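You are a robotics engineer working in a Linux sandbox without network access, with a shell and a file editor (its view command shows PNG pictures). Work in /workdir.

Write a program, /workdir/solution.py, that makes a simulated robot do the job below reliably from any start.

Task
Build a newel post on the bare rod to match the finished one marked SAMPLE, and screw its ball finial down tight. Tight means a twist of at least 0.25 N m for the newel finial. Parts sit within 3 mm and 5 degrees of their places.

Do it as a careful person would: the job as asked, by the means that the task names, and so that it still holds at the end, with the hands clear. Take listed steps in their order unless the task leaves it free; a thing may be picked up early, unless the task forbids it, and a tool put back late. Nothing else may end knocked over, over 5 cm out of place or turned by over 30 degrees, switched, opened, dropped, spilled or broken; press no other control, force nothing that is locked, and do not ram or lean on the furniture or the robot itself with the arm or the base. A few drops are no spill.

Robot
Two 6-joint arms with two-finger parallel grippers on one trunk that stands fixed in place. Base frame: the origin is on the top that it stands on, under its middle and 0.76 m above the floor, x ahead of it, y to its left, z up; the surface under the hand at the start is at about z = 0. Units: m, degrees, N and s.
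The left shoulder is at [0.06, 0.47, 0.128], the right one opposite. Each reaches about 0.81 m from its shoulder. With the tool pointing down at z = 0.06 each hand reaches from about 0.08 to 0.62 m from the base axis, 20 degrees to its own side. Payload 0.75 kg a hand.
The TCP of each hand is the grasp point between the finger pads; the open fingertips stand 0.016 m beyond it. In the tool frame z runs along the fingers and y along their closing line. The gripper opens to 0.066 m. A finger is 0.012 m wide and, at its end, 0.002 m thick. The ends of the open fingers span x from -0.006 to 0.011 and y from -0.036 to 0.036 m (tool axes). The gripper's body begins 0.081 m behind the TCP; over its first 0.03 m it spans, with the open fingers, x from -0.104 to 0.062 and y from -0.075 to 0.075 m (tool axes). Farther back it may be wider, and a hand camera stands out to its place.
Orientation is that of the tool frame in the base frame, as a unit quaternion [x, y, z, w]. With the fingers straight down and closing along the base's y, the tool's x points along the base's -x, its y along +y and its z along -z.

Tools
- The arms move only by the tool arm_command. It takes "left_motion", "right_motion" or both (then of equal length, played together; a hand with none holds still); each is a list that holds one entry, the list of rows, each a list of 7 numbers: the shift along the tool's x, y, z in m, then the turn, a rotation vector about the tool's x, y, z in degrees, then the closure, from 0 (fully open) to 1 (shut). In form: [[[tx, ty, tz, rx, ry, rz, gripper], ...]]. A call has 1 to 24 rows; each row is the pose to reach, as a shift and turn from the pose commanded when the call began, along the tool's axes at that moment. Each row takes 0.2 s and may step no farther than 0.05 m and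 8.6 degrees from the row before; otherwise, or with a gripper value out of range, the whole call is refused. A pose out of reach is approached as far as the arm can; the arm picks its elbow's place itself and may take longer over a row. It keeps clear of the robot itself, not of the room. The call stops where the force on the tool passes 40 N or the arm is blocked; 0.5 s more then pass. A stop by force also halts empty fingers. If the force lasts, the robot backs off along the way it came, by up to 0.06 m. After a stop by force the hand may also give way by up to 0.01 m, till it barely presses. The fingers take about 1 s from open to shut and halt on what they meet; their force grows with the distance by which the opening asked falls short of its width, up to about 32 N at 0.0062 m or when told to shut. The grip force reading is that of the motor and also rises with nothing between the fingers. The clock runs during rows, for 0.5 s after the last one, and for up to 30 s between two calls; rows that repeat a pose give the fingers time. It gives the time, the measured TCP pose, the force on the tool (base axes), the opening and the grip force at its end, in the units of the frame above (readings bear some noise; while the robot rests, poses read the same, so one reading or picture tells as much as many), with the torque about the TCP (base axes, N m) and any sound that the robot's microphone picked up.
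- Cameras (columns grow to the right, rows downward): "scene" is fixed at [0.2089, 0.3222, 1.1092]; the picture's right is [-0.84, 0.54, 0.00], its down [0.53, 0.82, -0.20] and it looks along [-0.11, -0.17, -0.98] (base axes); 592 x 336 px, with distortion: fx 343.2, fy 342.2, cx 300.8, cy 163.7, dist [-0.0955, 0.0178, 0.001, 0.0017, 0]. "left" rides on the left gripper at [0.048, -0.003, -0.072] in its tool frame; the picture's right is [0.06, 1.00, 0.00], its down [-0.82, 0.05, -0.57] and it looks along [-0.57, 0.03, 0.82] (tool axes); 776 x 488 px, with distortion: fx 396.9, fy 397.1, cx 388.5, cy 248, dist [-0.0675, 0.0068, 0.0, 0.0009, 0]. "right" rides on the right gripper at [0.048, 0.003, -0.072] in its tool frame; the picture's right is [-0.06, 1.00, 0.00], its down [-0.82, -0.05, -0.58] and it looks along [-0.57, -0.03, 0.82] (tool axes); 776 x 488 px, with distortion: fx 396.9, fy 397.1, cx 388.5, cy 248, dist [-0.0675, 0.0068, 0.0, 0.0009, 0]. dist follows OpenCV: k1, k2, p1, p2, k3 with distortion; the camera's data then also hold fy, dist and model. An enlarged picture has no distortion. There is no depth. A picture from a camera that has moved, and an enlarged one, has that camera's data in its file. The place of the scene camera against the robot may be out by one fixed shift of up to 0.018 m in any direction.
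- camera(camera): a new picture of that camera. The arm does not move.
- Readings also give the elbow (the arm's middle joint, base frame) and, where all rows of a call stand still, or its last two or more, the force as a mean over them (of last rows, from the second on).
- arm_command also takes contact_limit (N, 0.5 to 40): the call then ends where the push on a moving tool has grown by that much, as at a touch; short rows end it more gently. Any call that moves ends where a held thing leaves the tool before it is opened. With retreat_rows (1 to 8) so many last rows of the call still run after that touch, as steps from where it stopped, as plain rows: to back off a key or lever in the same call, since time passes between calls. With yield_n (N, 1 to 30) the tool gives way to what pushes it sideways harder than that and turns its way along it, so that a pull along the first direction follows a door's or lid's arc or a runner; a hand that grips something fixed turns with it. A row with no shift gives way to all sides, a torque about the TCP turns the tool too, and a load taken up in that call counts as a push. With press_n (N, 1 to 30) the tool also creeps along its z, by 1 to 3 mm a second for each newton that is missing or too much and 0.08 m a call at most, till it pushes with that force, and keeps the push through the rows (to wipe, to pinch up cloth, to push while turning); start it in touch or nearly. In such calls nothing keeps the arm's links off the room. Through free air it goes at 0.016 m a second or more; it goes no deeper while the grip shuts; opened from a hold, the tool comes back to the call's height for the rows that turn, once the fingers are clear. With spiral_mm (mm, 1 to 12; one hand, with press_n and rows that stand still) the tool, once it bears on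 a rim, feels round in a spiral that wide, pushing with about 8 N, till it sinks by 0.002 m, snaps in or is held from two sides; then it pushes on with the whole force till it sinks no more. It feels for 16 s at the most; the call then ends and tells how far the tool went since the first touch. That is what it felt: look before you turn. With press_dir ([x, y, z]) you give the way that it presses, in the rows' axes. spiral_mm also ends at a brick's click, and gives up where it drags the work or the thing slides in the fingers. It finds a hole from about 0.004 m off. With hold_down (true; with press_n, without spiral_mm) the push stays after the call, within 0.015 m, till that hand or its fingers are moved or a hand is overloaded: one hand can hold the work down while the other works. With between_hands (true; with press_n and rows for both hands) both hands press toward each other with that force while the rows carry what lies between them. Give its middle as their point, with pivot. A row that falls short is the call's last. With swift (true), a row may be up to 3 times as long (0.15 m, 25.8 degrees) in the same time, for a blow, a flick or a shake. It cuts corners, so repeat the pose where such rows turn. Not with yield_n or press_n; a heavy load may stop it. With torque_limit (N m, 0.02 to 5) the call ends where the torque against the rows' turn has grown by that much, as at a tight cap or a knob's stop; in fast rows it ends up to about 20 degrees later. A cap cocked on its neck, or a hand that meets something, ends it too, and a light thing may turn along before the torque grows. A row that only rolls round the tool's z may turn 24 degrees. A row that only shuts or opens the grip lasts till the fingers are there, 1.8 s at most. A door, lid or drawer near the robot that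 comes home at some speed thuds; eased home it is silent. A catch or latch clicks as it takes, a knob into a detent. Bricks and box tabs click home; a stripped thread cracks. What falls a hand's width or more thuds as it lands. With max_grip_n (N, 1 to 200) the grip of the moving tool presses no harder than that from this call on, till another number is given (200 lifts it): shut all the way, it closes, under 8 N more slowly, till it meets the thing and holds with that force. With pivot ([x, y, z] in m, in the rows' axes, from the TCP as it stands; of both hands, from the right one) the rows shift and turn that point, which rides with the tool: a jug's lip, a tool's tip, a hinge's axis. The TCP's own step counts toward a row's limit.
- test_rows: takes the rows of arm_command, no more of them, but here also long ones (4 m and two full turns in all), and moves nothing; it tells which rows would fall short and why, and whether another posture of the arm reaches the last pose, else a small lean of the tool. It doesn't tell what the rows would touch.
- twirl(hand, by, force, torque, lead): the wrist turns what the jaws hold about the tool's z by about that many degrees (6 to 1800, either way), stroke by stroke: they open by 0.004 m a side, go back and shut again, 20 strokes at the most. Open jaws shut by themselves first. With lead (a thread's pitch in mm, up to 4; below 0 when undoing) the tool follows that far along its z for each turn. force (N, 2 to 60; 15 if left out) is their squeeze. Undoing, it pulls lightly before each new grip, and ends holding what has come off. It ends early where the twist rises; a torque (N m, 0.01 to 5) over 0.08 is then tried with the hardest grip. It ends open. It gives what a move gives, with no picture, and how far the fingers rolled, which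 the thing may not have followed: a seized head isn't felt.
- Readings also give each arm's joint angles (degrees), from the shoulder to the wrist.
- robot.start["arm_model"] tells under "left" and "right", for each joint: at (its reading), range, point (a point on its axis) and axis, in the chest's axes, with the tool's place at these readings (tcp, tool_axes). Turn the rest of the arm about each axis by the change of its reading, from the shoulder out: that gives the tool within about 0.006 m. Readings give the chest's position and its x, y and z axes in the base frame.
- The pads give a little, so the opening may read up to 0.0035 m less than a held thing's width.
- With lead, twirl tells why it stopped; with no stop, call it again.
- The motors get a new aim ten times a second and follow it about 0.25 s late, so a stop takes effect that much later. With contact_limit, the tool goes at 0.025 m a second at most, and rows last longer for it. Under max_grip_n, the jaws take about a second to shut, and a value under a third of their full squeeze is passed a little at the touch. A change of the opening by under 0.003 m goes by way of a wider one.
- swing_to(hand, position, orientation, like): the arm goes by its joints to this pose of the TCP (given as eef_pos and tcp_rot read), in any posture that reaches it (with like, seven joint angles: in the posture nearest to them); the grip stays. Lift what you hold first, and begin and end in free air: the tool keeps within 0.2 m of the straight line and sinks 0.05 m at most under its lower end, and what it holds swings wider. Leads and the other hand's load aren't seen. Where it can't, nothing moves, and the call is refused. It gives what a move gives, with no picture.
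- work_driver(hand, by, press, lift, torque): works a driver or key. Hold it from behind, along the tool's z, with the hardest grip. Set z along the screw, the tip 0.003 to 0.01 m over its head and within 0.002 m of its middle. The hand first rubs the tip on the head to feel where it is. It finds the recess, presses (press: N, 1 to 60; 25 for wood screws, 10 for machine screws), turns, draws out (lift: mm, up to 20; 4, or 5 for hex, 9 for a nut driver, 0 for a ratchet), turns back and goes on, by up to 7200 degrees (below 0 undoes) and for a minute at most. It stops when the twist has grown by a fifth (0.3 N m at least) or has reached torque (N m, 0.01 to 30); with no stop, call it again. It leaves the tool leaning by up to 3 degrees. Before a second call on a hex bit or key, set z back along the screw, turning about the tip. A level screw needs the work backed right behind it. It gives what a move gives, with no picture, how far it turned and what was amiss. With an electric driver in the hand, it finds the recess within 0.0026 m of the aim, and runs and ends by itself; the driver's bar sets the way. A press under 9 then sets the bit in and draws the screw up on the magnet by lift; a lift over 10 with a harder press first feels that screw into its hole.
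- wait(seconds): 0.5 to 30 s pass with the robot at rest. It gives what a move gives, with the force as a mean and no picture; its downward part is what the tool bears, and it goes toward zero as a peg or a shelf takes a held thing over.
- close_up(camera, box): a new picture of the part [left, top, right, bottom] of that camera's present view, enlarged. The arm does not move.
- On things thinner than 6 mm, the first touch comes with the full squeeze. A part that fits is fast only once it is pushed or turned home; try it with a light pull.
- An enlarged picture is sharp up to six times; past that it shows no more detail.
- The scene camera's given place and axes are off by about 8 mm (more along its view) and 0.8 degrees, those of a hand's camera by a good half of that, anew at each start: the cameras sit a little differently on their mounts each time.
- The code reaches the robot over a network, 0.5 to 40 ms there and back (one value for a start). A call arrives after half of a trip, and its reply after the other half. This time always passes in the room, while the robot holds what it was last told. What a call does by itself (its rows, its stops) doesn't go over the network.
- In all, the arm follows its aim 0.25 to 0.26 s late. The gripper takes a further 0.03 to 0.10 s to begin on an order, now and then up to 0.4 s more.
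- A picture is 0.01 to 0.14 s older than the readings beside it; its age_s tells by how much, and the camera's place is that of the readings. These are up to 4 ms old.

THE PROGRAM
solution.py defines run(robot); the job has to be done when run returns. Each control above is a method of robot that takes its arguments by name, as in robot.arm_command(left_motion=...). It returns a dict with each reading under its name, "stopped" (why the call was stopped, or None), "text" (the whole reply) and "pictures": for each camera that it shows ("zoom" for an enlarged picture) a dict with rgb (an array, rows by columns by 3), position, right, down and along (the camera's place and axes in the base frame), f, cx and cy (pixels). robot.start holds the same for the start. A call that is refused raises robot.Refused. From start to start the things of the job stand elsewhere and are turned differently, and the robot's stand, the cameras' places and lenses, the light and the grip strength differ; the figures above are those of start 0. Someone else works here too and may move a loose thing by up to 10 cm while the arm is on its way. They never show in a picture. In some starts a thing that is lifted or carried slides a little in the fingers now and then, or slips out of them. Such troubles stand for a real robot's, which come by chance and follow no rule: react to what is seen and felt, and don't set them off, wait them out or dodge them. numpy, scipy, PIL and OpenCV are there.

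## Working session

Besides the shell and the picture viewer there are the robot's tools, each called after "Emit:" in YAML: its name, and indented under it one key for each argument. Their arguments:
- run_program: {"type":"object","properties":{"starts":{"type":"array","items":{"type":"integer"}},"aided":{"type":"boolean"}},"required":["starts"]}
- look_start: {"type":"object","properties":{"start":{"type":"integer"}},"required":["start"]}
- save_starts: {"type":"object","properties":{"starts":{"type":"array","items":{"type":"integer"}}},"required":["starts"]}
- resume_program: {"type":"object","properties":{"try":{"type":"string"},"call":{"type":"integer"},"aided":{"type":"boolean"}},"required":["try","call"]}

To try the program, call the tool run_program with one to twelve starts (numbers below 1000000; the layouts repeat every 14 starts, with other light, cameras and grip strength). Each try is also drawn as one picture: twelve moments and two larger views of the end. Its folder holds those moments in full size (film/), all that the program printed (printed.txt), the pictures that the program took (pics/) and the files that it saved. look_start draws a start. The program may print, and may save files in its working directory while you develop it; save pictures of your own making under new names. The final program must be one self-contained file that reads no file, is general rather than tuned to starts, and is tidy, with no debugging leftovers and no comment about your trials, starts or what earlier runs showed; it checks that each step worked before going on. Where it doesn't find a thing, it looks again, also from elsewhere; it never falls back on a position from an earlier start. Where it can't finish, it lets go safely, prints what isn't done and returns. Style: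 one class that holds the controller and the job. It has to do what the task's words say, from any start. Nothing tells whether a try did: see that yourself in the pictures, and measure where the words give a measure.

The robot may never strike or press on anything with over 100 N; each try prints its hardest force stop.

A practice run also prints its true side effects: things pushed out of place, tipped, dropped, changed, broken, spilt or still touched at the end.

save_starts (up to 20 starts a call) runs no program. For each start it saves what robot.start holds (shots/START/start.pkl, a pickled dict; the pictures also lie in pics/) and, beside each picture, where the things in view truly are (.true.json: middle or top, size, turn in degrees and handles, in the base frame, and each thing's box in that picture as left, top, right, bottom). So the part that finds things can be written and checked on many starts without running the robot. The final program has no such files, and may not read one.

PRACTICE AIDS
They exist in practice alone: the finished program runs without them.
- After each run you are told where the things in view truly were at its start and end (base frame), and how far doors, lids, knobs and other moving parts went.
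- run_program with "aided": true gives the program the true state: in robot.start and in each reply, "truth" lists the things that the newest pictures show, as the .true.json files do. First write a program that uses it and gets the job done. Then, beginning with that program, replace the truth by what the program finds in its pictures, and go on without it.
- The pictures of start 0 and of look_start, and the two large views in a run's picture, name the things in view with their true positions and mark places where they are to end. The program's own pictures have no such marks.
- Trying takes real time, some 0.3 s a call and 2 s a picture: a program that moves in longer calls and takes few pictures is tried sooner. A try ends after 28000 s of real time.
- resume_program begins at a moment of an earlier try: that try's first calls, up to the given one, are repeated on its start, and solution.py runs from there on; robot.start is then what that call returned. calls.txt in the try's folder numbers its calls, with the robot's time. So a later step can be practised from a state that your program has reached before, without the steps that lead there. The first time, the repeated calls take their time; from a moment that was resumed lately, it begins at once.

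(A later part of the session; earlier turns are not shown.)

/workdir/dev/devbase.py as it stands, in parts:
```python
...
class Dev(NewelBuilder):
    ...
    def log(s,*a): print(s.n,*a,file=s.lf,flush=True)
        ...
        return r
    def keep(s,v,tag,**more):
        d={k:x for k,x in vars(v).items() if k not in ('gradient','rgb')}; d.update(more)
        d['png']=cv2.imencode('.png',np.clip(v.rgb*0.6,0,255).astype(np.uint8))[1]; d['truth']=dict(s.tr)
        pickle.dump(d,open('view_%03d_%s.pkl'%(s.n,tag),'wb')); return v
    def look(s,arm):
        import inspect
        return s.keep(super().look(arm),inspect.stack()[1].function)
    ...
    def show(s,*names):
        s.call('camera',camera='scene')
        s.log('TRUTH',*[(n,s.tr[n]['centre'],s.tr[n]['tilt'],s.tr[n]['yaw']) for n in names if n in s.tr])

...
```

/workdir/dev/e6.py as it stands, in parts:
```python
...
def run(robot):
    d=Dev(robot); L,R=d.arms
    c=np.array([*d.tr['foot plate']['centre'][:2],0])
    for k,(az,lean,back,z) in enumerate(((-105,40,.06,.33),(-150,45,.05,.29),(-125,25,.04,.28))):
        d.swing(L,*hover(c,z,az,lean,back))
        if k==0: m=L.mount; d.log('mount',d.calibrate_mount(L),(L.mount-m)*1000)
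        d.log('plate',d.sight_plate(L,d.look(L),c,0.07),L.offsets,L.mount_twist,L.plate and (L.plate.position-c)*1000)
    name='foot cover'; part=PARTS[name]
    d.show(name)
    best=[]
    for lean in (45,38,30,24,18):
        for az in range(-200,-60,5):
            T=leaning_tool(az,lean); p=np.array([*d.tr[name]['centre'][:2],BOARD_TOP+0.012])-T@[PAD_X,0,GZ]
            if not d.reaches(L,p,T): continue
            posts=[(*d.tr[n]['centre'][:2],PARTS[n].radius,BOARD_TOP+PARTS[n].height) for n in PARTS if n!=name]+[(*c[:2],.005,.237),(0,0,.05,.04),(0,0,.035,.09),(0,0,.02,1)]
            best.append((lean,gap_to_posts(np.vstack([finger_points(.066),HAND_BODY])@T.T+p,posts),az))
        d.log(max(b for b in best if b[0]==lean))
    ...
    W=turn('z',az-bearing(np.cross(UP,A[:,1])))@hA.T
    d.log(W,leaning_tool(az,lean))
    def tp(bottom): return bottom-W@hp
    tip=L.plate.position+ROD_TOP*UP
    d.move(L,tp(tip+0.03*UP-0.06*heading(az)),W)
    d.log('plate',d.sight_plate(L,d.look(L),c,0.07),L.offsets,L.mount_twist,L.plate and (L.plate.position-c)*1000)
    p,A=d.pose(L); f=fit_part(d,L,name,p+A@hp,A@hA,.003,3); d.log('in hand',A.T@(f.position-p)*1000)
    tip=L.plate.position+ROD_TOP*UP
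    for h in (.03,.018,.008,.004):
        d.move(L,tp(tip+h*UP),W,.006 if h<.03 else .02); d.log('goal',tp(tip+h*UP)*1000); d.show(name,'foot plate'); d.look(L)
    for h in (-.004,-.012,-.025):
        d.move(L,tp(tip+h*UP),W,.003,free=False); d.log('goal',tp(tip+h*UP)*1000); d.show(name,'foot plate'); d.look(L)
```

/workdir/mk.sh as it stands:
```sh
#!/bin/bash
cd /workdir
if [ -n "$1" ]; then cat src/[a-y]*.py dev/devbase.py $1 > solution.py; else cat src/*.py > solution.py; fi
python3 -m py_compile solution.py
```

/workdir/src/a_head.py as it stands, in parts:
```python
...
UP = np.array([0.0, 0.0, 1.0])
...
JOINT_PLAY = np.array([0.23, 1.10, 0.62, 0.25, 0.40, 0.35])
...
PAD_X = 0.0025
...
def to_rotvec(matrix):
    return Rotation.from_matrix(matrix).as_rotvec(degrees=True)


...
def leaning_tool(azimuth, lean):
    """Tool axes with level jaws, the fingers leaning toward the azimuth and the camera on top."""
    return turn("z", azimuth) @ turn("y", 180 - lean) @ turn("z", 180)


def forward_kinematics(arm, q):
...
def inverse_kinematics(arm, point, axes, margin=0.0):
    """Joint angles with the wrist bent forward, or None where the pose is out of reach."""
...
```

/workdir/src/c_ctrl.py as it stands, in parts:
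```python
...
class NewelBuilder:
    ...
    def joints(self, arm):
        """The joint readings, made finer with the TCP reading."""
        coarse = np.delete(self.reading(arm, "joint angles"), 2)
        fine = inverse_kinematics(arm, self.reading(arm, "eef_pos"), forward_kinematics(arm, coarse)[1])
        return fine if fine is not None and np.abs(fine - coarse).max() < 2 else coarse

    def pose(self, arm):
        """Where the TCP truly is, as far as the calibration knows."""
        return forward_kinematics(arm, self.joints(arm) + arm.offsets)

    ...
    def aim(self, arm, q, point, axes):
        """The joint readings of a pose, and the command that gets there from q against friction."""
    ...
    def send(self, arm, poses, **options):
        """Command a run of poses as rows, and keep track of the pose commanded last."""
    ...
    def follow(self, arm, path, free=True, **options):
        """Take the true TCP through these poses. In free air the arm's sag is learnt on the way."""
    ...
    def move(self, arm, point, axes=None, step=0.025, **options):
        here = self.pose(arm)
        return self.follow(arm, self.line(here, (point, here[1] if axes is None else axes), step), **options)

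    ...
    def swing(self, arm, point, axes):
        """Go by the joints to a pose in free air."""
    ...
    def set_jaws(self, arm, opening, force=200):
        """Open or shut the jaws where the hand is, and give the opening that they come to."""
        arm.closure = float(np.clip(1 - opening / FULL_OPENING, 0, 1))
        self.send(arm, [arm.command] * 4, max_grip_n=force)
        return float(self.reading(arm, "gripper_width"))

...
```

View /workdir/v.png

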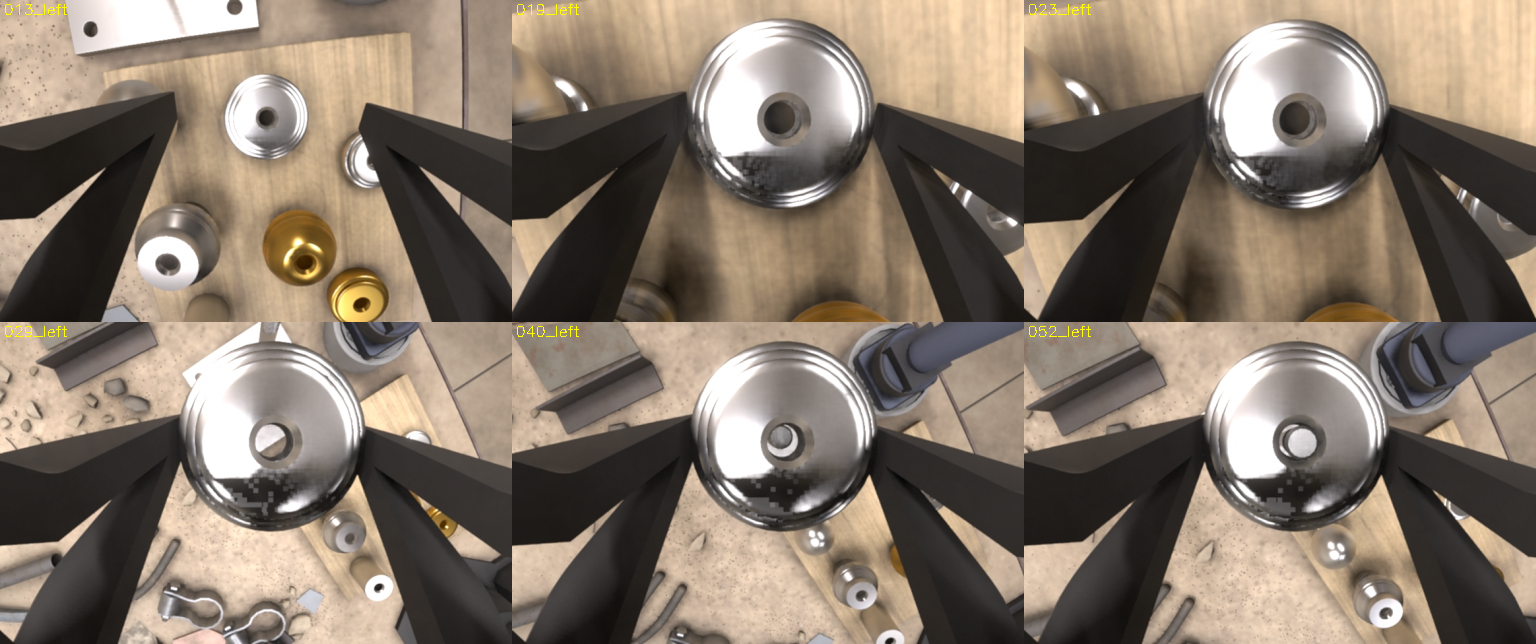

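```bash
cd /workdir && python3 - <<'EOF'
s=open('dev/devbase.py').read()
s=s.replace("    def keep(s,","""    def send(s,arm,poses,**o):
        q0=s.joints(arm); r=super().send(arm,poses,**o); c=inverse_kinematics(arm,*arm.command)
        if c is not None: print(s.n,arm.hand[0],r['t'],int(bool(r['stopped'])),len(poses),*np.round(np.r_[q0,c,s.joints(arm)],3),file=s.jf,flush=True)
        return r
    def keep(s,""").replace("s.n=0;","s.n=0; s.jf=open('joints.log','w');")
open('dev/devbase.py','w').write(s)
s=open('dev/e6.py').read()
s=s.replace("""    for h in (.03,.018,.008,.004):
""","""    rng=np.random.default_rng(0); d.move(L,tp(tip+.04*UP),W)
    for i in range(30):
        d.move(L,tp(tip+.04*UP+rng.normal(size=3)*[.003,.003,.004]),W,.004)
        if i%5==0: d.send(L,[L.command]*5)
    for h in (.03,.018,.008,.004):
""").replace("d.show(name,'foot plate'); d.look(L)","d.show(name)")
s+="""
    d.set_jaws(L,0,5); d.show(name)
    piv=np.array([PAD_X,0,0.011])
    p,A=d.pose(L); P=p+A@piv
    for ln in (30,35,40,45):
        T=leaning_tool(az,ln)
        d.follow(L,[(P-leaning_tool(az,x)@piv,leaning_tool(az,x)) for x in (ln-4,ln-2,ln)],free=False); d.show(name); d.look(L)
    d.set_jaws(L,0,10)
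    for z,a in ((.19,-130),(.15,-140),(.1,-150),(.06,-155),(.035,-155),(.025,-155),(.018,-155),(.012,-155)):
        T=leaning_tool(a,45); d.move(L,np.array([*P[:2],z])-T@piv,T,.008,free=False); d.log('goal',(np.array([*P[:2],z])-T@piv)*1000); d.show(name,'foot plate')
        if z in (.15,.06,.012): d.look(L)
    d.set_jaws(L,.066); d.show(name)
    p,A=d.pose(L); d.move(L,p-0.05*A[:,2],A); d.show(name); d.look(L)
"""
open('dev/e6.py','w').write(s)
EOF
./mk.sh dev/e6.py
```

```text
(no output)
```

Emit:
run_program:
  starts: [5]
  aided: true

```text
start 5: the program ran to its end; ended at 95 s after 118 calls; force stops 1, the hardest at 40 N; side effects: none; picture: runs/011_start5/film.png
truly, at the start (base frame, m): newel foot plate middle [0.156, -0.011, 0.118], turned -90.0 degrees; newel foot cover middle [0.09, 0.125, 0.026], turned -90.0 degrees; newel tube middle [0.16, 0.285, 0.043], turned -90.0 degrees; newel collar middle [0.03, 0.285, 0.023], turned -90.0 degrees; newel urn middle [0.16, 0.2, 0.045], turned -90.0 degrees; newel bead middle [0.078, 0.22, 0.038], turned -90.0 degrees; newel neck ring middle [0.015, 0.165, 0.023], turned -90.0 degrees; newel finial middle [0.17, 0.115, 0.045], turned -90.0 degrees; gear wheel middle [0.512, -0.521, 0.04], turned -90.0 degrees; cement flake middle [0.394, -0.38, 0.002], turned 29.0 degrees; cement flake middle [0.458, -0.39, 0.002], turned 71.0 degrees; cement flake middle [0.448, -0.354, 0.002], turned 48.0 degrees; cement flake middle [0.482, -0.376, 0.002], turned -57.0 degrees; wire end middle [0.461, -0.314, 0.001], turned -47.0 degrees; cement flake middle [0.426, -0.3, 0.002], turned 13.0 degrees; rusty plate middle [0.296, -0.332, 0.002], turned -90.0 degrees
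truly, at the end (base frame, m): newel foot plate middle [0.135, 0.019, 0.118], turned -90.0 degrees; newel foot cover middle [0.087, 0.139, 0.026], turned -87.0 degrees; newel tube middle [0.156, 0.299, 0.043], turned -90.0 degrees; newel collar middle [0.026, 0.299, 0.023], turned -90.0 degrees; newel urn middle [0.156, 0.214, 0.045], turned -90.0 degrees; newel bead middle [0.074, 0.234, 0.038], turned -90.0 degrees; newel neck ring middle [0.011, 0.179, 0.023], turned -90.0 degrees; newel finial middle [0.166, 0.129, 0.045], turned -90.0 degrees; stone chip middle [0.308, -0.005, 0.003], turned -125.0 degrees; stone chip middle [0.298, -0.084, 0.007], turned -33.0 degrees; stone chip middle [0.318, -0.068, 0.004], turned -17.0 degrees; stone chip middle [0.31, -0.12, 0.008], turned -59.0 degrees; angle iron middle [0.299, -0.159, 0.018], turned 171.0 degrees; stone chip middle [0.349, -0.123, 0.005], turned -80.0 degrees; gear wheel middle [0.512, -0.521, 0.04], turned -90.0 degrees; cement flake middle [0.394, -0.38, 0.002], turned 29.0 degrees
```

```bash
cd /workdir && tail -n 68 runs/011_start5/dev.log | cut -c1-200
```

```text
58 arm_command l t 54.6 p [146.1  -3.8 298.6] az -125 lean 24.1 F [6.6, -17.3, 9.8] w 0.1 21.1  
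59 arm_command l t 55.7 p [158.   -6.6 301.6] az -126 lean 24.4 F [-8.0, 16.9, -12.7] w 0.1 20.9  
60 arm_command l t 56.8 p [148.8  -5.6 298.8] az -125 lean 24.4 F [7.2, -18.4, 10.2] w 0.1 21.4  
61 arm_command l t 58.3 p [148.7  -5.4 298.7] az -125 lean 24.4 F [6.9, -16.0, 8.8] w 0.1 21.2  
62 arm_command l t 59.4 p [156.    1.2 297.1] az -125 lean 24.2 F [6.3, -18.3, 9.6] w 0.1 21.2  
63 arm_command l t 60.5 p [151.3  -4.9 288. ] az -125 lean 24.0 F [1.4, -3.2, 7.3] w 0.1 21.0  
64 arm_command l t 61.6 p [148.   -2.1 302.4] az -125 lean 24.2 F [-0.4, 1.8, -8.5] w 0.1 21.0  
65 arm_command l t 62.7 p [159.2  -6.3 298.5] az -126 lean 24.1 F [-6.6, 15.9, -11.7] w 0.1 21.6  
66 arm_command l t 63.4 p [154.   -4.6 285.9] az -125 lean 24.4 F [5.8, -16.0, 8.9] w 0.1 21.2  
66 goal [153.9  -4.1 285.1]
67 TRUTH ('foot cover', [0.091, 0.125, 0.026], 0, -86.0)
68 arm_command l t 64.5 p [152.1  -4.1 273.4] az -125 lean 24.6 F [3.6, -9.0, 1.8] w 0.1 21.2  
68 goal [153.9  -4.1 273.1]
69 TRUTH ('foot cover', [0.091, 0.125, 0.026], 0, -86.0)
70 arm_command l t 65.5 p [155.5  -4.9 261. ] az -125 lean 24.1 F [0.9, -4.0, 6.1] w 0.1 21.2  
70 goal [153.9  -4.1 263.1]
71 TRUTH ('foot cover', [0.091, 0.125, 0.026], 0, -86.0)
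72 arm_command l t 66.2 p [153.5  -4.  260. ] az -125 lean 24.0 F [6.0, -15.6, 7.9] w 0.1 20.9  
72 goal [153.9  -4.1 259.1]
73 TRUTH ('foot cover', [0.091, 0.125, 0.026], 0, -86.0)
74 arm_command l t 67.3 p [154.7  -3.5 253.8] az -125 lean 24.2 F [4.8, -15.4, 7.4] w 0.1 20.6  
74 goal [153.9  -4.1 251.1]
75 TRUTH ('foot cover', [0.091, 0.125, 0.026], 0, -86.0)
76 arm_command l t 68.6 p [155.   -2.1 252.7] az -125 lean 25.0 F [4.8, -14.3, 11.6] w 0.1 21.3  
76 goal [153.9  -4.1 243.1]
77 TRUTH ('foot cover', [0.091, 0.125, 0.026], 0, -86.0)
78 arm_command l t 70.7 p [155.   -1.9 252.4] az -125 lean 26.4 F [4.5, 4.9, 26.7] w 0.1 20.4  
78 goal [153.9  -4.1 230.1]
79 TRUTH ('foot cover', [0.091, 0.125, 0.026], 0, -86.0)
80 arm_command l t 72.0 p [155.   -2.  252.4] az -125 lean 26.5 F [4.3, 4.2, 25.7] w 0.1 20.9 {'max_grip_n': 5} 
81 TRUTH ('foot cover', [0.091, 0.125, 0.026], 0, -86.0)
82 arm_command l t 73.2 p [156.6  -1.  252.3] az -125 lean 30.0 F [6.2, -14.8, 5.7] w 0.1 21.1  
83 TRUTH ('foot cover', [0.091, 0.125, 0.026], 0, -86.0)
85 arm_command l t 74.4 p [157.   -0.3 252.4] az -125 lean 34.9 F [5.5, -14.8, 5.8] w 0.1 20.9  
86 TRUTH ('foot cover', [0.091, 0.125, 0.026], 0, -86.0)
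88 arm_command l t 75.6 p [157.4   0.4 251.9] az -125 lean 40.0 F [7.4, -14.2, 5.1] w 0.1 21.0  
89 TRUTH ('foot cover', [0.091, 0.125, 0.026], 0, -86.0)
91 arm_command l t 76.7 p [157.9   0.7 251.7] az -125 lean 44.8 F [7.0, -12.4, 3.9] w 0.1 21.4  
92 TRUTH ('foot cover', [0.091, 0.125, 0.026], 0, -86.0)
94 arm_command l t 78.1 p [157.9   0.8 252. ] az -125 lean 45.0 F [7.0, -12.5, 4.0] w 0.1 21.1 {'max_grip_n': 10} 
95 arm_command l t 80.2 p [162.   -0.6 248.2] az -127 lean 49.4 F [-1.8, 3.8, -3.0] w 0.1 0.1  stops so far: 1, the hardest at 40 N | stopped in row 8 (left hand): the force on the tool passed its lim
95 goal [157.2  -0.7 196. ]
96 TRUTH ('foot cover', [0.091, 0.125, 0.026], 0, -86.0) ('foot plate', [0.156, -0.011, 0.118], 0, -90.0)
97 arm_command l t 83.1 p [165.2  -3.5 162.5] az -139 lean 45.5 F [4.9, 3.9, 6.5] w 0.1 0.0  stops so far: 1, the hardest at 40 N
97 goal [158.4  -1.8 156. ]
98 TRUTH ('foot cover', [0.091, 0.125, 0.026], 0, -86.0) ('foot plate', [0.154, -0.01, 0.118], 0, -90.0)
100 arm_command l t 85.4 p [164.4  -6.1 111.7] az -149 lean 45.2 F [-1.9, 6.4, 4.5] w 0.1 0.1  stops so far: 1, the hardest at 40 N
100 goal [159.3  -3.2 106. ]
101 TRUTH ('foot cover', [0.091, 0.125, 0.026], 0, -86.0) ('foot plate', [0.153, -0.01, 0.118], 0, -90.0)
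102 arm_command l t 87.1 p [163.5  -7.8  70.9] az -154 lean 45.2 F [-1.2, 5.3, 4.2] w 0.1 0.1  stops so far: 1, the hardest at 40 N
102 goal [159.7  -3.9  66. ]
103 TRUTH ('foot cover', [0.091, 0.125, 0.026], 0, -86.0) ('foot plate', [0.152, -0.01, 0.118], 0, -90.0)
105 arm_command l t 88.5 p [162.7  -8.   43.3] az -154 lean 45.2 F [6.8, -5.3, 8.7] w 0.1 0.1  stops so far: 1, the hardest at 40 N
105 goal [159.7  -3.9  41. ]
106 TRUTH ('foot cover', [0.091, 0.125, 0.026], 0, -86.0) ('foot plate', [0.151, -0.01, 0.118], 0, -90.0)
107 arm_command l t 89.4 p [162.3  -7.2  32.3] az -154 lean 45.2 F [3.4, -0.9, 7.9] w 0.1 0.1  stops so far: 1, the hardest at 40 N
107 goal [159.7  -3.9  31. ]
108 TRUTH ('foot cover', [0.091, 0.125, 0.026], 0, -86.0) ('foot plate', [0.151, -0.01, 0.118], 0, -90.0)
109 arm_command l t 90.3 p [162.1  -7.1  29.3] az -155 lean 45.4 F [7.2, -8.6, 8.5] w 0.1 0.2  stops so far: 1, the hardest at 40 N
109 goal [159.7  -3.9  24. ]
110 TRUTH ('foot cover', [0.091, 0.125, 0.026], 0, -86.0) ('foot plate', [0.151, -0.009, 0.118], 0, -90.0)
111 arm_command l t 91.3 p [161.6  -6.7  23.6] az -155 lean 45.6 F [10.4, -6.8, 16.4] w 0.1 0.0  stops so far: 1, the hardest at 40 N
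111 goal [159.7  -3.9  18. ]
112 TRUTH ('foot cover', [0.091, 0.125, 0.026], 0, -86.0) ('foot plate', [0.15, -0.009, 0.118], 0, -90.0)
114 arm_command l t 93.4 p [161.6 -10.7  24.1] az -153 lean 45.8 F [4.9, -6.3, 10.4] w 64.5 0.1 {'max_grip_n': 200} stops so far: 1, the hardest at 40 N
115 TRUTH ('foot cover', [0.087, 0.136, 0.026], 0, -87.0)
116 arm_command l t 94.5 p [190.6   5.9  56. ] az -154 lean 45.8 F [-2.5, 0.9, -6.6] w 66.2 0.1  stops so far: 1, the hardest at 40 N
117 TRUTH ('foot cover', [0.087, 0.139, 0.026], 0, -87.0)
```

```bash
cd /workdir && sed -n 14,42p runs/011_start5/dev.log | cut -c1-250; grep -n "stopped" runs/011_start5/dev.log | cut -c150-900
```

```text
9 swing_to l t 8.4 p [ 90.8 131.8 238.6] az -100 lean 24.8 F [1.7, -8.1, 4.8] w 66.1 0.1  
10 arm_command l t 9.9 p [ 89.4 130.2 134. ] az -100 lean 24.1 F [0.6, -1.4, 5.1] w 66.1 0.0  
11 TRUTH ('foot cover', [0.09, 0.125, 0.026], 0, -90.0)
12 fit foot cover [ 83.3 125.9  11.3] sup 0.87 sc 0.51 tilt [-0. -0. -0.]
13 arm_command l t 11.4 p [ 84.8 131.1  69.7] az -100 lean 24.0 F [1.1, -2.3, 6.1] w 66.1 0.0  
14 fit foot cover [ 82.9 125.6  11.8] sup 0.70 sc 0.66 tilt [-0. -0.  0.]
15 arm_command l t 12.5 p [ 84.3 131.1  50.2] az -100 lean 24.1 F [0.3, -1.6, 6.4] w 66.1 0.0  
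16 fit foot cover [ 83.  125.5  12.8] sup 0.61 sc 0.60 tilt [-0. -0.  0.]
17 arm_command l t 14.0 p [ 84.9 130.9  31.9] az -100 lean 24.3 F [0.7, -1.5, 8.9] w 66.1 0.0  
18 fit foot cover [ 82.9 125.7  13.7] sup 0.56 sc 0.54 tilt [-0. -0. -0.]
18 goal [ 83.8 131.1  32. ]
19 arm_command l t 15.9 p [ 83.6 130.8  31.7] az -100 lean 24.2 F [-1.7, 3.3, 6.0] w 58.3 16.3 {'max_grip_n': 15} 
20 TRUTH ('foot cover', [0.09, 0.125, 0.026], 0, -90.0)
21 fit foot cover [ 82.6 125.5  13.7] sup 0.55 sc 0.52 tilt [-0. -0.  0.]
21 in hand [-2.5 -0.  18.7]
22 arm_command l t 18.4 p [ 85.3 131.4 136.9] az -99 lean 24.6 F [0.7, 2.2, -1.8] w 28.1 0.0  stopped in row 5 (left hand): the held thing left the tool; the commanded pose is now the measured one
23 TRUTH ('foot cover', [0.091, 0.125, 0.026], 0, -86.0)
24 fit foot cover [ 85.3 126.6 119.7] sup 0.33 sc 0.15 tilt [-1.  -1.5  0.3]
24 in hand [-2.9 -0.7 17.7]
25 arm_command l t 20.7 p [ 87.6 131.  281.2] az -99 lean 23.9 F [-1.0, 8.8, -8.4] w 0.1 21.4  
25 [[-0.5 -0.8 -0.2]
 [-0.7  0.6 -0.3]
 [ 0.4  0.  -0.9]] [[-0.5 -0.8 -0.2]
 [-0.7  0.6 -0.3]
 [ 0.4  0.  -0.9]]
26 arm_command l t 22.4 p [184.8  42.3 283.8] az -125 lean 24.1 F [-7.4, 12.0, -9.4] w 0.1 21.0  
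27 plate True [ 0.   0.3 -0.1 -0.2  2.3 -2.7] [-0.  -0.3  0. ] [-5.2  2.5  0. ]
28 fit foot cover [170.1  25.8 264. ] sup 0.23 sc 0.10 tilt [ -3.7  -0.3 -26. ]
28 in hand [12.3  2.  27.1]
e tool; the commanded pose is now the measured one
row 8 (left hand): the force on the tool passed its limit at 40 N (the readings are from after the stop); the commanded pose is now the measured one
```

```bash
cd /workdir && cat > dev/lag2.py <<'EOF'
import numpy as np,sys
np.set_printoptions(precision=2,suppress=True,linewidth=170)
rows=[l.split() for l in open(sys.argv[1])]
D=np.array([[float(x) for x in r[:1]+r[2:]] for r in rows if int(sys.argv[2])<=int(r[0])<=int(sys.argv[3])])
q0,c,q=D[:,4:10],D[:,10:16],D[:,16:22]
for j in range(6):
    mv=q[:,j]-q0[:,j]; lag=c[:,j]-q[:,j]; o=np.argsort(mv)
    print('joint',j); print(' mv ',mv[o]); print(' lag',lag[o])
EOF
python3 dev/lag2.py runs/011_start5/joints.log 30 72
```

```text
joint 0
 mv  [-1.63 -1.18 -1.14 -0.97 -0.79 -0.73 -0.69 -0.66 -0.64 -0.43 -0.41 -0.39 -0.39 -0.35 -0.34 -0.26 -0.24 -0.14 -0.04 -0.03 -0.02  0.    0.    0.01  0.13  0.2   0.2   0.37
  0.42  0.49  0.55  0.6   0.61  0.64  0.72  0.9   1.19  1.37  1.59  1.92]
 lag [-0.08  0.05 -0.1  -0.03 -0.19 -0.09 -0.01 -0.1  -0.04 -0.06 -0.16 -0.03 -0.15 -0.13 -0.03 -0.08 -0.13 -0.19 -0.04  0.16 -0.08  0.28  0.28  0.15  0.11  0.19  0.22  0.14
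  0.23  0.12  0.23  0.3   0.17  0.28  0.16  0.39  0.29  0.25  0.29  0.16]
joint 1
 mv  [-2.15 -2.09 -2.03 -1.61 -1.48 -1.42 -0.95 -0.87 -0.79 -0.67 -0.62 -0.55 -0.53 -0.39 -0.27 -0.2  -0.15 -0.1  -0.03  0.    0.    0.    0.02  0.04  0.1   0.16  0.18  0.41
  0.55  0.57  0.61  0.71  0.72  0.78  1.02  1.5   1.62  1.76  2.1   2.47]
 lag [-2.78 -2.9  -2.61 -2.48 -2.51 -2.69 -2.86 -2.41 -2.8  -2.78 -2.9  -2.73 -2.93 -2.8  -2.75 -2.79 -2.78 -2.7  -0.34 -0.98 -0.85 -0.83 -2.53 -3.16 -0.6  -0.98 -0.53 -0.29
 -0.5  -0.72 -0.71 -0.82 -0.58 -0.82 -0.85 -0.89 -0.89 -0.43 -0.75 -0.62]
joint 2
 mv  [-3.72 -3.68 -3.08 -2.87 -2.18 -1.74 -1.53 -1.48 -1.36 -1.33 -1.24 -1.22 -1.16 -1.03 -0.67 -0.2  -0.09 -0.05 -0.03 -0.02 -0.02  0.2   0.39  0.66  0.69  0.79  0.84  1.08
  1.36  1.7   1.77  2.    2.22  2.3   2.37  2.8   3.13  3.75  3.91  5.69]
 lag [-1.81 -1.5  -1.94 -0.47 -1.21 -1.34 -1.14 -1.19 -1.36 -1.85 -1.87 -1.86 -1.49 -2.03 -1.4  -2.   -1.78 -1.16 -0.95 -1.31 -1.34 -0.34 -0.4  -0.81 -0.49 -0.41 -0.14 -0.26
 -0.49 -0.23 -0.41 -0.35 -0.72 -0.78 -0.47 -0.99 -0.33 -0.86 -0.71 -0.12]
joint 3
 mv  [-0.83 -0.7  -0.67 -0.59 -0.5  -0.5  -0.42 -0.41 -0.33 -0.22 -0.21 -0.2  -0.18 -0.08 -0.02 -0.01 -0.   -0.    0.    0.01  0.02  0.1   0.11  0.12  0.14  0.17  0.18  0.19
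  0.2   0.2   0.22  0.23  0.29  0.3   0.31  0.38  0.4   0.48  0.71  1.01]
 lag [-0.04 -0.05 -0.31 -0.18 -0.12 -0.39 -0.11 -0.21 -0.31 -0.17 -0.29 -0.29 -0.18 -0.38 -0.36  0.19 -0.39 -0.2  -0.29 -0.    0.03  0.29  0.11  0.05  0.21  0.35  0.17  0.16
  0.44  0.1   0.08  0.06  0.03  0.18  0.28  0.    0.25  0.06  0.07  0.15]
joint 4
 mv  [-4.1  -2.8  -2.3  -2.07 -1.92 -1.84 -1.69 -1.5  -1.35 -1.31 -1.08 -0.95 -0.88 -0.82 -0.53 -0.44 -0.4  -0.27 -0.21 -0.17 -0.04 -0.03  0.01  0.08  0.1   0.12  0.21  0.49
  0.59  0.63  0.68  0.73  1.2   1.55  1.71  1.94  2.15  2.28  2.36  2.62]
 lag [-0.25  0.49 -0.08  0.19  0.37  0.22  0.36 -0.04  0.07  0.23 -0.13  0.2   0.01 -0.05 -0.05 -0.01 -0.39  0.16 -0.05 -0.23  0.14  0.55  0.51  0.76  0.26  0.9   0.15  0.73
  0.85  0.96  0.65  0.52  0.4   0.53  0.81  0.1   0.84  0.63  0.98 -0.3 ]
joint 5
 mv  [-1.85 -1.7  -1.68 -1.44 -1.29 -0.94 -0.93 -0.77 -0.72 -0.69 -0.65 -0.62 -0.6  -0.57 -0.56 -0.55 -0.5  -0.5  -0.5  -0.22 -0.15 -0.11 -0.07 -0.06  0.    0.    0.04  0.08
  0.37  0.58  0.79  0.89  1.13  1.3   1.34  1.39  1.5   1.67  2.35  2.49]
 lag [ 0.35 -0.08 -0.04 -0.15  0.   -0.06  0.09  0.17 -0.15  0.14 -0.04 -0.15  0.16  0.2  -0.   -0.19  0.17 -0.13 -0.12  0.07  0.25 -0.16  0.14 -0.09  0.37  0.55  0.63 -0.17
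  0.74  0.66  0.32  0.67  0.33  0.1  -0.09  0.55  0.37  0.46  0.51  0.1 ]
```

```bash
cd /workdir && cat > dev/e7.py <<'EOF'
def run(robot):
    d=Dev(robot); L,R=d.arms
    T=leaning_tool(-125,35); P=np.array([.155,-.005,.30])
    d.swing(L,P,T); d.move(L,P,T)
    rng=np.random.default_rng(0)
    for rows in (8,20):
      for i in range(24):
        q=d.joints(L); c0=inverse_kinematics(L,*L.command)
        g,c=d.aim(L,q,P+rng.normal(size=3)*.003,T)
        c=g+np.array([0,-1.7,-1.0,0,.3,.2])+L.trend*JOINT_PLAY
        s=q+np.array([0,-1.7,-1.0,0,.3,.2])+L.trend*JOINT_PLAY*.7
        cs=[c0+(s-c0)*t for t in (.5,1)]+[s+(c-s)*t for t in np.arange(1,rows-1)/(rows-2)]
        d.send(L,[forward_kinematics(L,x) for x in cs])
EOF
./mk.sh dev/e7.py
```

```text
(no output)
```

Emit:
run_program:
  starts: [5]

```text
start 5: the program ran to its end; ended at 162 s after 50 calls; force stops 0; side effects: none; picture: runs/012_start5/film.png
truly, at the start (base frame, m): newel foot plate middle [0.156, -0.011, 0.118], turned -90.0 degrees; newel foot cover middle [0.09, 0.125, 0.026], turned -90.0 degrees; newel tube middle [0.16, 0.285, 0.043], turned -90.0 degrees; newel collar middle [0.03, 0.285, 0.023], turned -90.0 degrees; newel urn middle [0.16, 0.2, 0.045], turned -90.0 degrees; newel bead middle [0.078, 0.22, 0.038], turned -90.0 degrees; newel neck ring middle [0.015, 0.165, 0.023], turned -90.0 degrees; newel finial middle [0.17, 0.115, 0.045], turned -90.0 degrees; gear wheel middle [0.512, -0.521, 0.04], turned -90.0 degrees; cement flake middle [0.394, -0.38, 0.002], turned 29.0 degrees; cement flake middle [0.458, -0.39, 0.002], turned 71.0 degrees; cement flake middle [0.448, -0.354, 0.002], turned 48.0 degrees; cement flake middle [0.482,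 -0.376, 0.002], turned -57.0 degrees; wire end middle [0.461, -0.314, 0.001], turned -47.0 degrees; cement flake middle [0.426, -0.3, 0.002], turned 13.0 degrees; rusty plate middle [0.296, -0.332, 0.002], turned -90.0 degrees
truly, at the end (base frame, m): newel foot plate middle [0.156, -0.011, 0.118], turned -90.0 degrees; newel foot cover middle [0.09, 0.125, 0.026], turned -90.0 degrees; newel tube middle [0.16, 0.285, 0.043], turned -90.0 degrees; newel collar middle [0.03, 0.285, 0.023], turned -90.0 degrees; newel urn middle [0.16, 0.2, 0.045], turned -90.0 degrees; newel bead middle [0.078, 0.22, 0.038], turned -90.0 degrees; newel neck ring middle [0.015, 0.165, 0.023], turned -90.0 degrees; newel finial middle [0.17, 0.115, 0.045], turned -90.0 degrees; gear wheel middle [0.512, -0.521, 0.04], turned -90.0 degrees; cement flake middle [0.394, -0.38, 0.002], turned 29.0 degrees; cement flake middle [0.458, -0.39, 0.002], turned 71.0 degrees; cement flake middle [0.448, -0.354, 0.002], turned 48.0 degrees; cement flake middle [0.482, -0.376, 0.002], turned -57.0 degrees; wire end middle [0.461, -0.314, 0.001], turned -47.0 degrees; cement flake middle [0.426, -0.3, 0.002], turned 13.0 degrees; rusty plate middle [0.296, -0.332, 0.002], turned -90.0 degrees
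```

```bash
cd /workdir && python3 dev/lag2.py runs/012_start5/joints.log 3 26;  python3 dev/lag2.py runs/012_start5/joints.log 27 50
```

```text
joint 0
 mv  [-1.07 -1.04 -0.92 -0.86 -0.72 -0.72 -0.59 -0.58 -0.42 -0.35 -0.18 -0.17 -0.15  0.23  0.33  0.35  0.53  0.65  0.65  0.67  0.83  1.08  1.55  2.01]
 lag [-0.11 -0.08 -0.14 -0.05 -0.32 -0.16 -0.15 -0.08 -0.09 -0.09 -0.05 -0.16 -0.09 -0.    0.1   0.13  0.12  0.16  0.23  0.22  0.06  0.3   0.17 -0.03]
joint 1
 mv  [-1.52 -1.22 -1.18 -1.15 -0.91 -0.85 -0.69 -0.09 -0.08 -0.07  0.    0.07  0.13  0.13  0.17  0.2   0.24  0.3   0.64  0.82  0.95  0.95  1.18  1.39]
 lag [-2.18 -2.42 -2.11 -2.06 -2.1  -2.2  -2.17 -0.38 -0.33 -0.17 -0.6  -0.19 -0.3  -0.56 -0.31 -0.19 -0.31 -0.23 -0.2  -0.08 -0.16 -0.43  0.01  0.06]
joint 2
 mv  [-2.42 -2.   -1.76 -1.74 -1.68 -1.29 -0.98 -0.74 -0.1  -0.    0.01  0.06  0.06  0.14  0.2   0.27  0.31  0.36  0.95  1.35  1.71  2.25  2.43  3.09]
 lag [-1.39 -1.4  -0.47 -0.76 -1.07 -1.08 -1.14 -0.99 -0.03 -0.13 -0.37  0.07 -0.47 -0.23  0.07  0.13  0.11 -0.3   0.01  0.13 -0.02  0.39  0.    0.22]
joint 3
 mv  [-0.9  -0.72 -0.61 -0.59 -0.52 -0.42 -0.29 -0.28 -0.03 -0.02 -0.01  0.01  0.03  0.17  0.2   0.2   0.29  0.29  0.31  0.32  0.32  0.42  0.44  0.6 ]
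 lag [ 0.32  0.14  0.16  0.08 -0.02  0.11 -0.12 -0.06  0.45  0.25  0.37  0.52  0.24  0.44  0.41  0.27  0.07  0.22  0.13  0.35  0.26  0.35  0.39  0.36]
joint 4
 mv  [-1.74 -1.54 -1.28 -0.89 -0.81 -0.7  -0.69 -0.54 -0.5  -0.48 -0.43 -0.17 -0.08  0.07  0.22  0.48  0.65  0.8   0.83  1.13  1.22  1.24  1.29  1.33]
 lag [-0.44 -0.05 -0.15 -0.32 -0.24 -0.33 -0.13 -0.08 -0.01  0.01 -0.17 -0.16 -0.17 -0.2  -0.38  0.31  0.15  0.59  0.04  0.34 -0.04  0.06  0.34  0.62]
joint 5
 mv  [-1.5  -1.33 -0.94 -0.85 -0.84 -0.66 -0.65 -0.63 -0.61 -0.48 -0.44 -0.4  -0.31 -0.26  0.5   0.5   0.6   0.83  1.05  1.13  1.48  1.56  1.61  2.09]
 lag [ 0.03 -0.13 -0.12  0.07 -0.3  -0.22  0.22  0.32 -0.16 -0.05  0.13  0.    0.07 -0.29  0.24  0.28  0.24  0.62  0.31  0.45  0.47  0.3   0.23 -0.02]
joint 0
 mv  [-1.46 -1.14 -1.05 -0.92 -0.71 -0.69 -0.59 -0.45 -0.44 -0.3  -0.3  -0.28 -0.2   0.19  0.25  0.26  0.29  0.55  0.55  0.69  0.92  0.94  1.02  1.58]
 lag [-0.15 -0.09 -0.15 -0.26 -0.18 -0.16 -0.01  0.02 -0.01 -0.2   0.04  0.02 -0.09  0.09 -0.02  0.21  0.23  0.08  0.08  0.19  0.3   0.08  0.19  0.22]
joint 1
 mv  [-2.3  -1.44 -1.39 -1.26 -1.25 -1.23 -1.05 -0.96 -0.96 -0.91 -0.87  0.17  0.18  0.38  0.69  0.88  0.89  1.03  1.36  1.38  1.5   1.62  1.73  1.91]
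 lag [-2.02 -2.11 -2.01 -2.   -2.28 -2.02 -1.9  -2.19 -1.9  -2.11 -1.97 -0.45 -0.21 -0.19 -0.34 -0.06 -0.42  0.02 -0.39 -0.07 -0.21 -0.22 -0.28 -0.02]
joint 2
 mv  [-3.11 -2.63 -2.45 -2.4  -2.13 -2.13 -2.06 -1.48 -1.3  -1.12  0.2   0.22  0.41  0.5   0.57  0.98  1.08  1.74  1.82  1.89  1.92  2.13  2.22  4.21]
 lag [-1.24 -1.25 -0.84 -0.75 -1.2  -0.64 -0.79 -0.9  -0.81 -0.86 -0.17 -0.2  -0.14  0.29 -0.16 -0.17  0.33 -0.26  0.31  0.01  0.12 -0.07  0.27 -0.05]
joint 3
 mv  [-0.7  -0.67 -0.57 -0.5  -0.45 -0.3  -0.18 -0.12  0.06  0.09  0.15  0.2   0.2   0.2   0.21  0.21  0.21  0.27  0.28  0.3   0.3   0.37  0.52  0.59]
 lag [ 0.09  0.15  0.24  0.   -0.02 -0.05  0.68  0.37  0.33  0.25  0.37  0.19  0.3   0.34  0.3   0.25  0.43  0.35  0.31  0.36  0.03  0.47  0.57  0.21]
joint 4
 mv  [-2.22 -1.7  -1.4  -1.11 -0.99 -0.9  -0.82 -0.75 -0.75 -0.74 -0.45 -0.22 -0.01  0.7   0.77  0.86  1.05  1.14  1.27  1.3   1.32  1.4   1.65  1.78]
 lag [-0.1  -0.23  0.05 -0.35 -0.39 -0.45 -0.19 -0.24 -0.07  0.04 -0.34 -0.11 -0.12  0.17 -0.09  0.19  0.22  0.4   0.18  0.39  0.1   0.06 -0.07  0.58]
joint 5
 mv  [-1.79 -1.38 -1.19 -1.08 -0.87 -0.82 -0.8  -0.71 -0.49 -0.41 -0.25 -0.22 -0.16  0.39  0.48  0.56  0.56  0.62  0.67  0.73  0.99  1.    1.23  1.61]
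 lag [ 0.22  0.13 -0.17 -0.01  0.2   0.11  0.03 -0.31  0.18  0.17 -0.04  0.03 -0.08  0.38  0.2   0.51  0.31  0.45  0.43  0.24  0.5   0.33  0.49  0.22]
```

```bash
cd /workdir && cat > dev/lag3.py <<'EOF'
import sys
exec(open('/workdir/src/a_head.py').read())
np.set_printoptions(precision=2,suppress=True,linewidth=170)
arm=SimpleNamespace(sense=1,shoulder=np.array([.06,.47,.128]))
rows=[l.split() for l in open(sys.argv[1])]
D=np.array([[float(x) for x in r[:1]+r[2:]] for r in rows if int(sys.argv[2])<=int(r[0])<=int(sys.argv[3])])
q0,c,q=D[:,4:10],D[:,10:16],D[:,16:22]
mv=q-q0; lag=c-q; tr=np.sign(c-np.vstack([c[:1]-mv[:1],c[:-1]])); tr=np.where(np.abs(mv)>.12,np.sign(mv),tr)
res=np.zeros_like(lag)
for j in range(6):
    A=np.c_[np.ones(len(q)),tr[:,j]]; x=np.linalg.lstsq(A,lag[:,j],rcond=None)[0]; res[:,j]=lag[:,j]-A@x; print(j,x,res[:,j].std())
print(np.corrcoef(res.T))
E=[]
for a,r in zip(q,res):
    p0,R0=forward_kinematics(arm,a+r); p,R=forward_kinematics(arm,a); E.append(np.r_[(p-p0)*1000,to_rotvec(R@R0.T)])
E=np.array(E); print(E.std(0)); print(np.corrcoef(E.T)); print([np.corrcoef(E[1:,k],E[:-1,k])[0,1].round(2) for k in range(6)]); print(E[:24].T)
EOF
python3 dev/lag3.py runs/012_start5/joints.log 3 50; grep -m3 -A3 "arm_command" runs/012_start5/calls.txt | cut -c1-300
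```

```text
0 [0.02 0.12] 0.08733815201389837
1 [-1.    0.78] 0.47442760414358964
2 [-0.43  0.45] 0.2623707231847319
3 [0.24 0.08] 0.151481172673475
4 [-0.01  0.18] 0.20268855794479115
5 [0.17 0.17] 0.15703780830211458
[[ 1.   -0.02  0.09 -0.7  -0.14  0.51]
 [-0.02  1.   -0.36 -0.1   0.4   0.02]
 [ 0.09 -0.36  1.   -0.11 -0.73 -0.18]
 [-0.7  -0.1  -0.11  1.    0.15 -0.54]
 [-0.14  0.4  -0.73  0.15  1.    0.02]
 [ 0.51  0.02 -0.18 -0.54  0.02  1.  ]]
[0.78 1.31 3.75 0.46 0.19 0.15]
[[ 1.    0.7  -0.66 -0.59  0.53 -0.13]
 [ 0.7   1.   -0.85 -0.79  0.7   0.07]
 [-0.66 -0.85  1.    0.97 -0.76 -0.11]
 [-0.59 -0.79  0.97  1.   -0.75 -0.15]
 [ 0.53  0.7  -0.76 -0.75  1.    0.2 ]
 [-0.13  0.07 -0.11 -0.15  0.2   1.  ]]
[np.float64(0.01), np.float64(-0.03), np.float64(0.08), np.float64(0.16), np.float64(0.08), np.float64(0.35)]
[[-1.32  0.3  -0.64  0.29 -0.5   0.43  0.23  0.72  0.48 -0.17 -2.93 -0.3  -1.69 -0.14  0.85 -0.22 -0.11  0.92 -1.57 -0.39 -0.18  0.42  0.34 -0.34]
 [-3.69  0.3   1.22 -0.34  1.25 -0.03  0.94 -0.65  1.1  -0.41 -3.7   0.11 -4.39 -0.11  2.08  1.07 -0.35  1.7  -2.97 -0.72 -0.13  0.69  0.55  1.39]
 [11.34 -0.53 -2.78  0.66 -2.39 -0.44 -2.78 -0.77 -2.79  2.8  10.4  -0.89 12.33 -0.87 -3.08 -3.25  0.59  4.08 10.29  0.03 -0.1  -2.34  2.76 -3.26]
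 [ 1.33 -0.05 -0.32 -0.13 -0.13  0.01 -0.42  0.02 -0.42  0.27  1.26  0.1   1.5   0.13 -0.4  -0.46 -0.07  0.66  1.09 -0.01 -0.15 -0.39  0.31 -0.43]
 [-0.44 -0.07 -0.02  0.24  0.24  0.1   0.21 -0.16  0.11 -0.01 -0.47  0.07 -0.45 -0.15  0.28  0.18  0.01 -0.23 -0.38  0.08  0.16  0.1  -0.26  0.13]
 [-0.16 -0.01  0.02  0.25  0.23 -0.22 -0.22 -0.35 -0.13  0.35  0.11  0.19 -0.04 -0.08 -0.08  0.1  -0.04 -0.09 -0.21  0.06  0.01  0.13  0.02 -0.23]]
2 2.8 s arm_command
3 4.9 s arm_command
4 7.0 s arm_command
5 9.1 s arm_command
6 11.2 s arm_command
7 13.3 s arm_command
```

```bash
cd /workdir && sed -i 's/np.abs(mv)>.12/np.abs(mv)>.0/' dev/lag3.py && python3 dev/lag3.py runs/012_start5/joints.log 27 50
```

```text
0 [0.03 0.12] 0.09206643175163205
1 [-1.13  0.91] 0.13306181634750436
2 [-0.46  0.47] 0.20689568196143004
3 [0.25 0.07] 0.16380244866149024
4 [0.   0.19] 0.17092045649234766
5 [0.2  0.17] 0.13406431979274605
[[ 1.   -0.29 -0.11 -0.8   0.02  0.62]
 [-0.29  1.   -0.69  0.31  0.78 -0.04]
 [-0.11 -0.69  1.    0.03 -0.82 -0.35]
 [-0.8   0.31  0.03  1.    0.09 -0.52]
 [ 0.02  0.78 -0.82  0.09  1.    0.18]
 [ 0.62 -0.04 -0.35 -0.52  0.18  1.  ]]
[0.53 0.35 0.85 0.14 0.15 0.11]
[[ 1.    0.19 -0.26  0.12  0.17 -0.25]
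 [ 0.19  1.    0.09  0.06  0.26  0.07]
 [-0.26  0.09  1.    0.64 -0.31 -0.16]
 [ 0.12  0.06  0.64  1.   -0.15 -0.32]
 [ 0.17  0.26 -0.31 -0.15  1.    0.14]
 [-0.25  0.07 -0.16 -0.32  0.14  1.  ]]
[np.float64(-0.07), np.float64(-0.09), np.float64(0.24), np.float64(0.14), np.float64(0.02), np.float64(0.42)]
[[ 0.42  0.1   0.14 -0.11 -0.09 -0.75  0.39 -0.86  0.49 -0.41 -1.   -0.03 -0.35 -0.31  0.25  0.45  0.52  0.79 -0.14  0.88 -0.11  0.52  0.24 -1.06]
 [ 0.03 -0.15 -0.07  0.52 -0.55 -0.38  0.06 -0.39  0.26 -0.34 -0.2   0.07  0.5   0.25  0.38  0.04 -0.07  0.29 -0.7  -0.35  0.78  0.02 -0.02 -0.01]
 [-0.65 -0.07 -0.03  2.18 -0.38 -0.06  0.21  0.52 -0.07 -0.72  0.27  0.95  0.22 -0.02 -0.46 -0.2  -0.88 -2.57 -0.65  0.57 -0.35  0.79  0.99  0.46]
 [ 0.06  0.15  0.09  0.41 -0.09  0.11  0.15  0.1  -0.07 -0.05 -0.13 -0.02 -0.03 -0.16  0.04  0.02 -0.01 -0.24 -0.19  0.04 -0.17  0.08  0.09 -0.16]
 [-0.23  0.01 -0.13 -0.2  -0.01 -0.06  0.02  0.06  0.08  0.17  0.   -0.19 -0.01  0.01  0.24  0.2  -0.01  0.27 -0.4  -0.05  0.01  0.1   0.11  0.01]
 [-0.22 -0.07  0.1  -0.09  0.01  0.09  0.03 -0.14  0.13  0.1   0.23  0.07  0.13  0.11  0.07  0.   -0.01 -0.01 -0.05 -0.02 -0.03 -0.21 -0.13 -0.08]]
```

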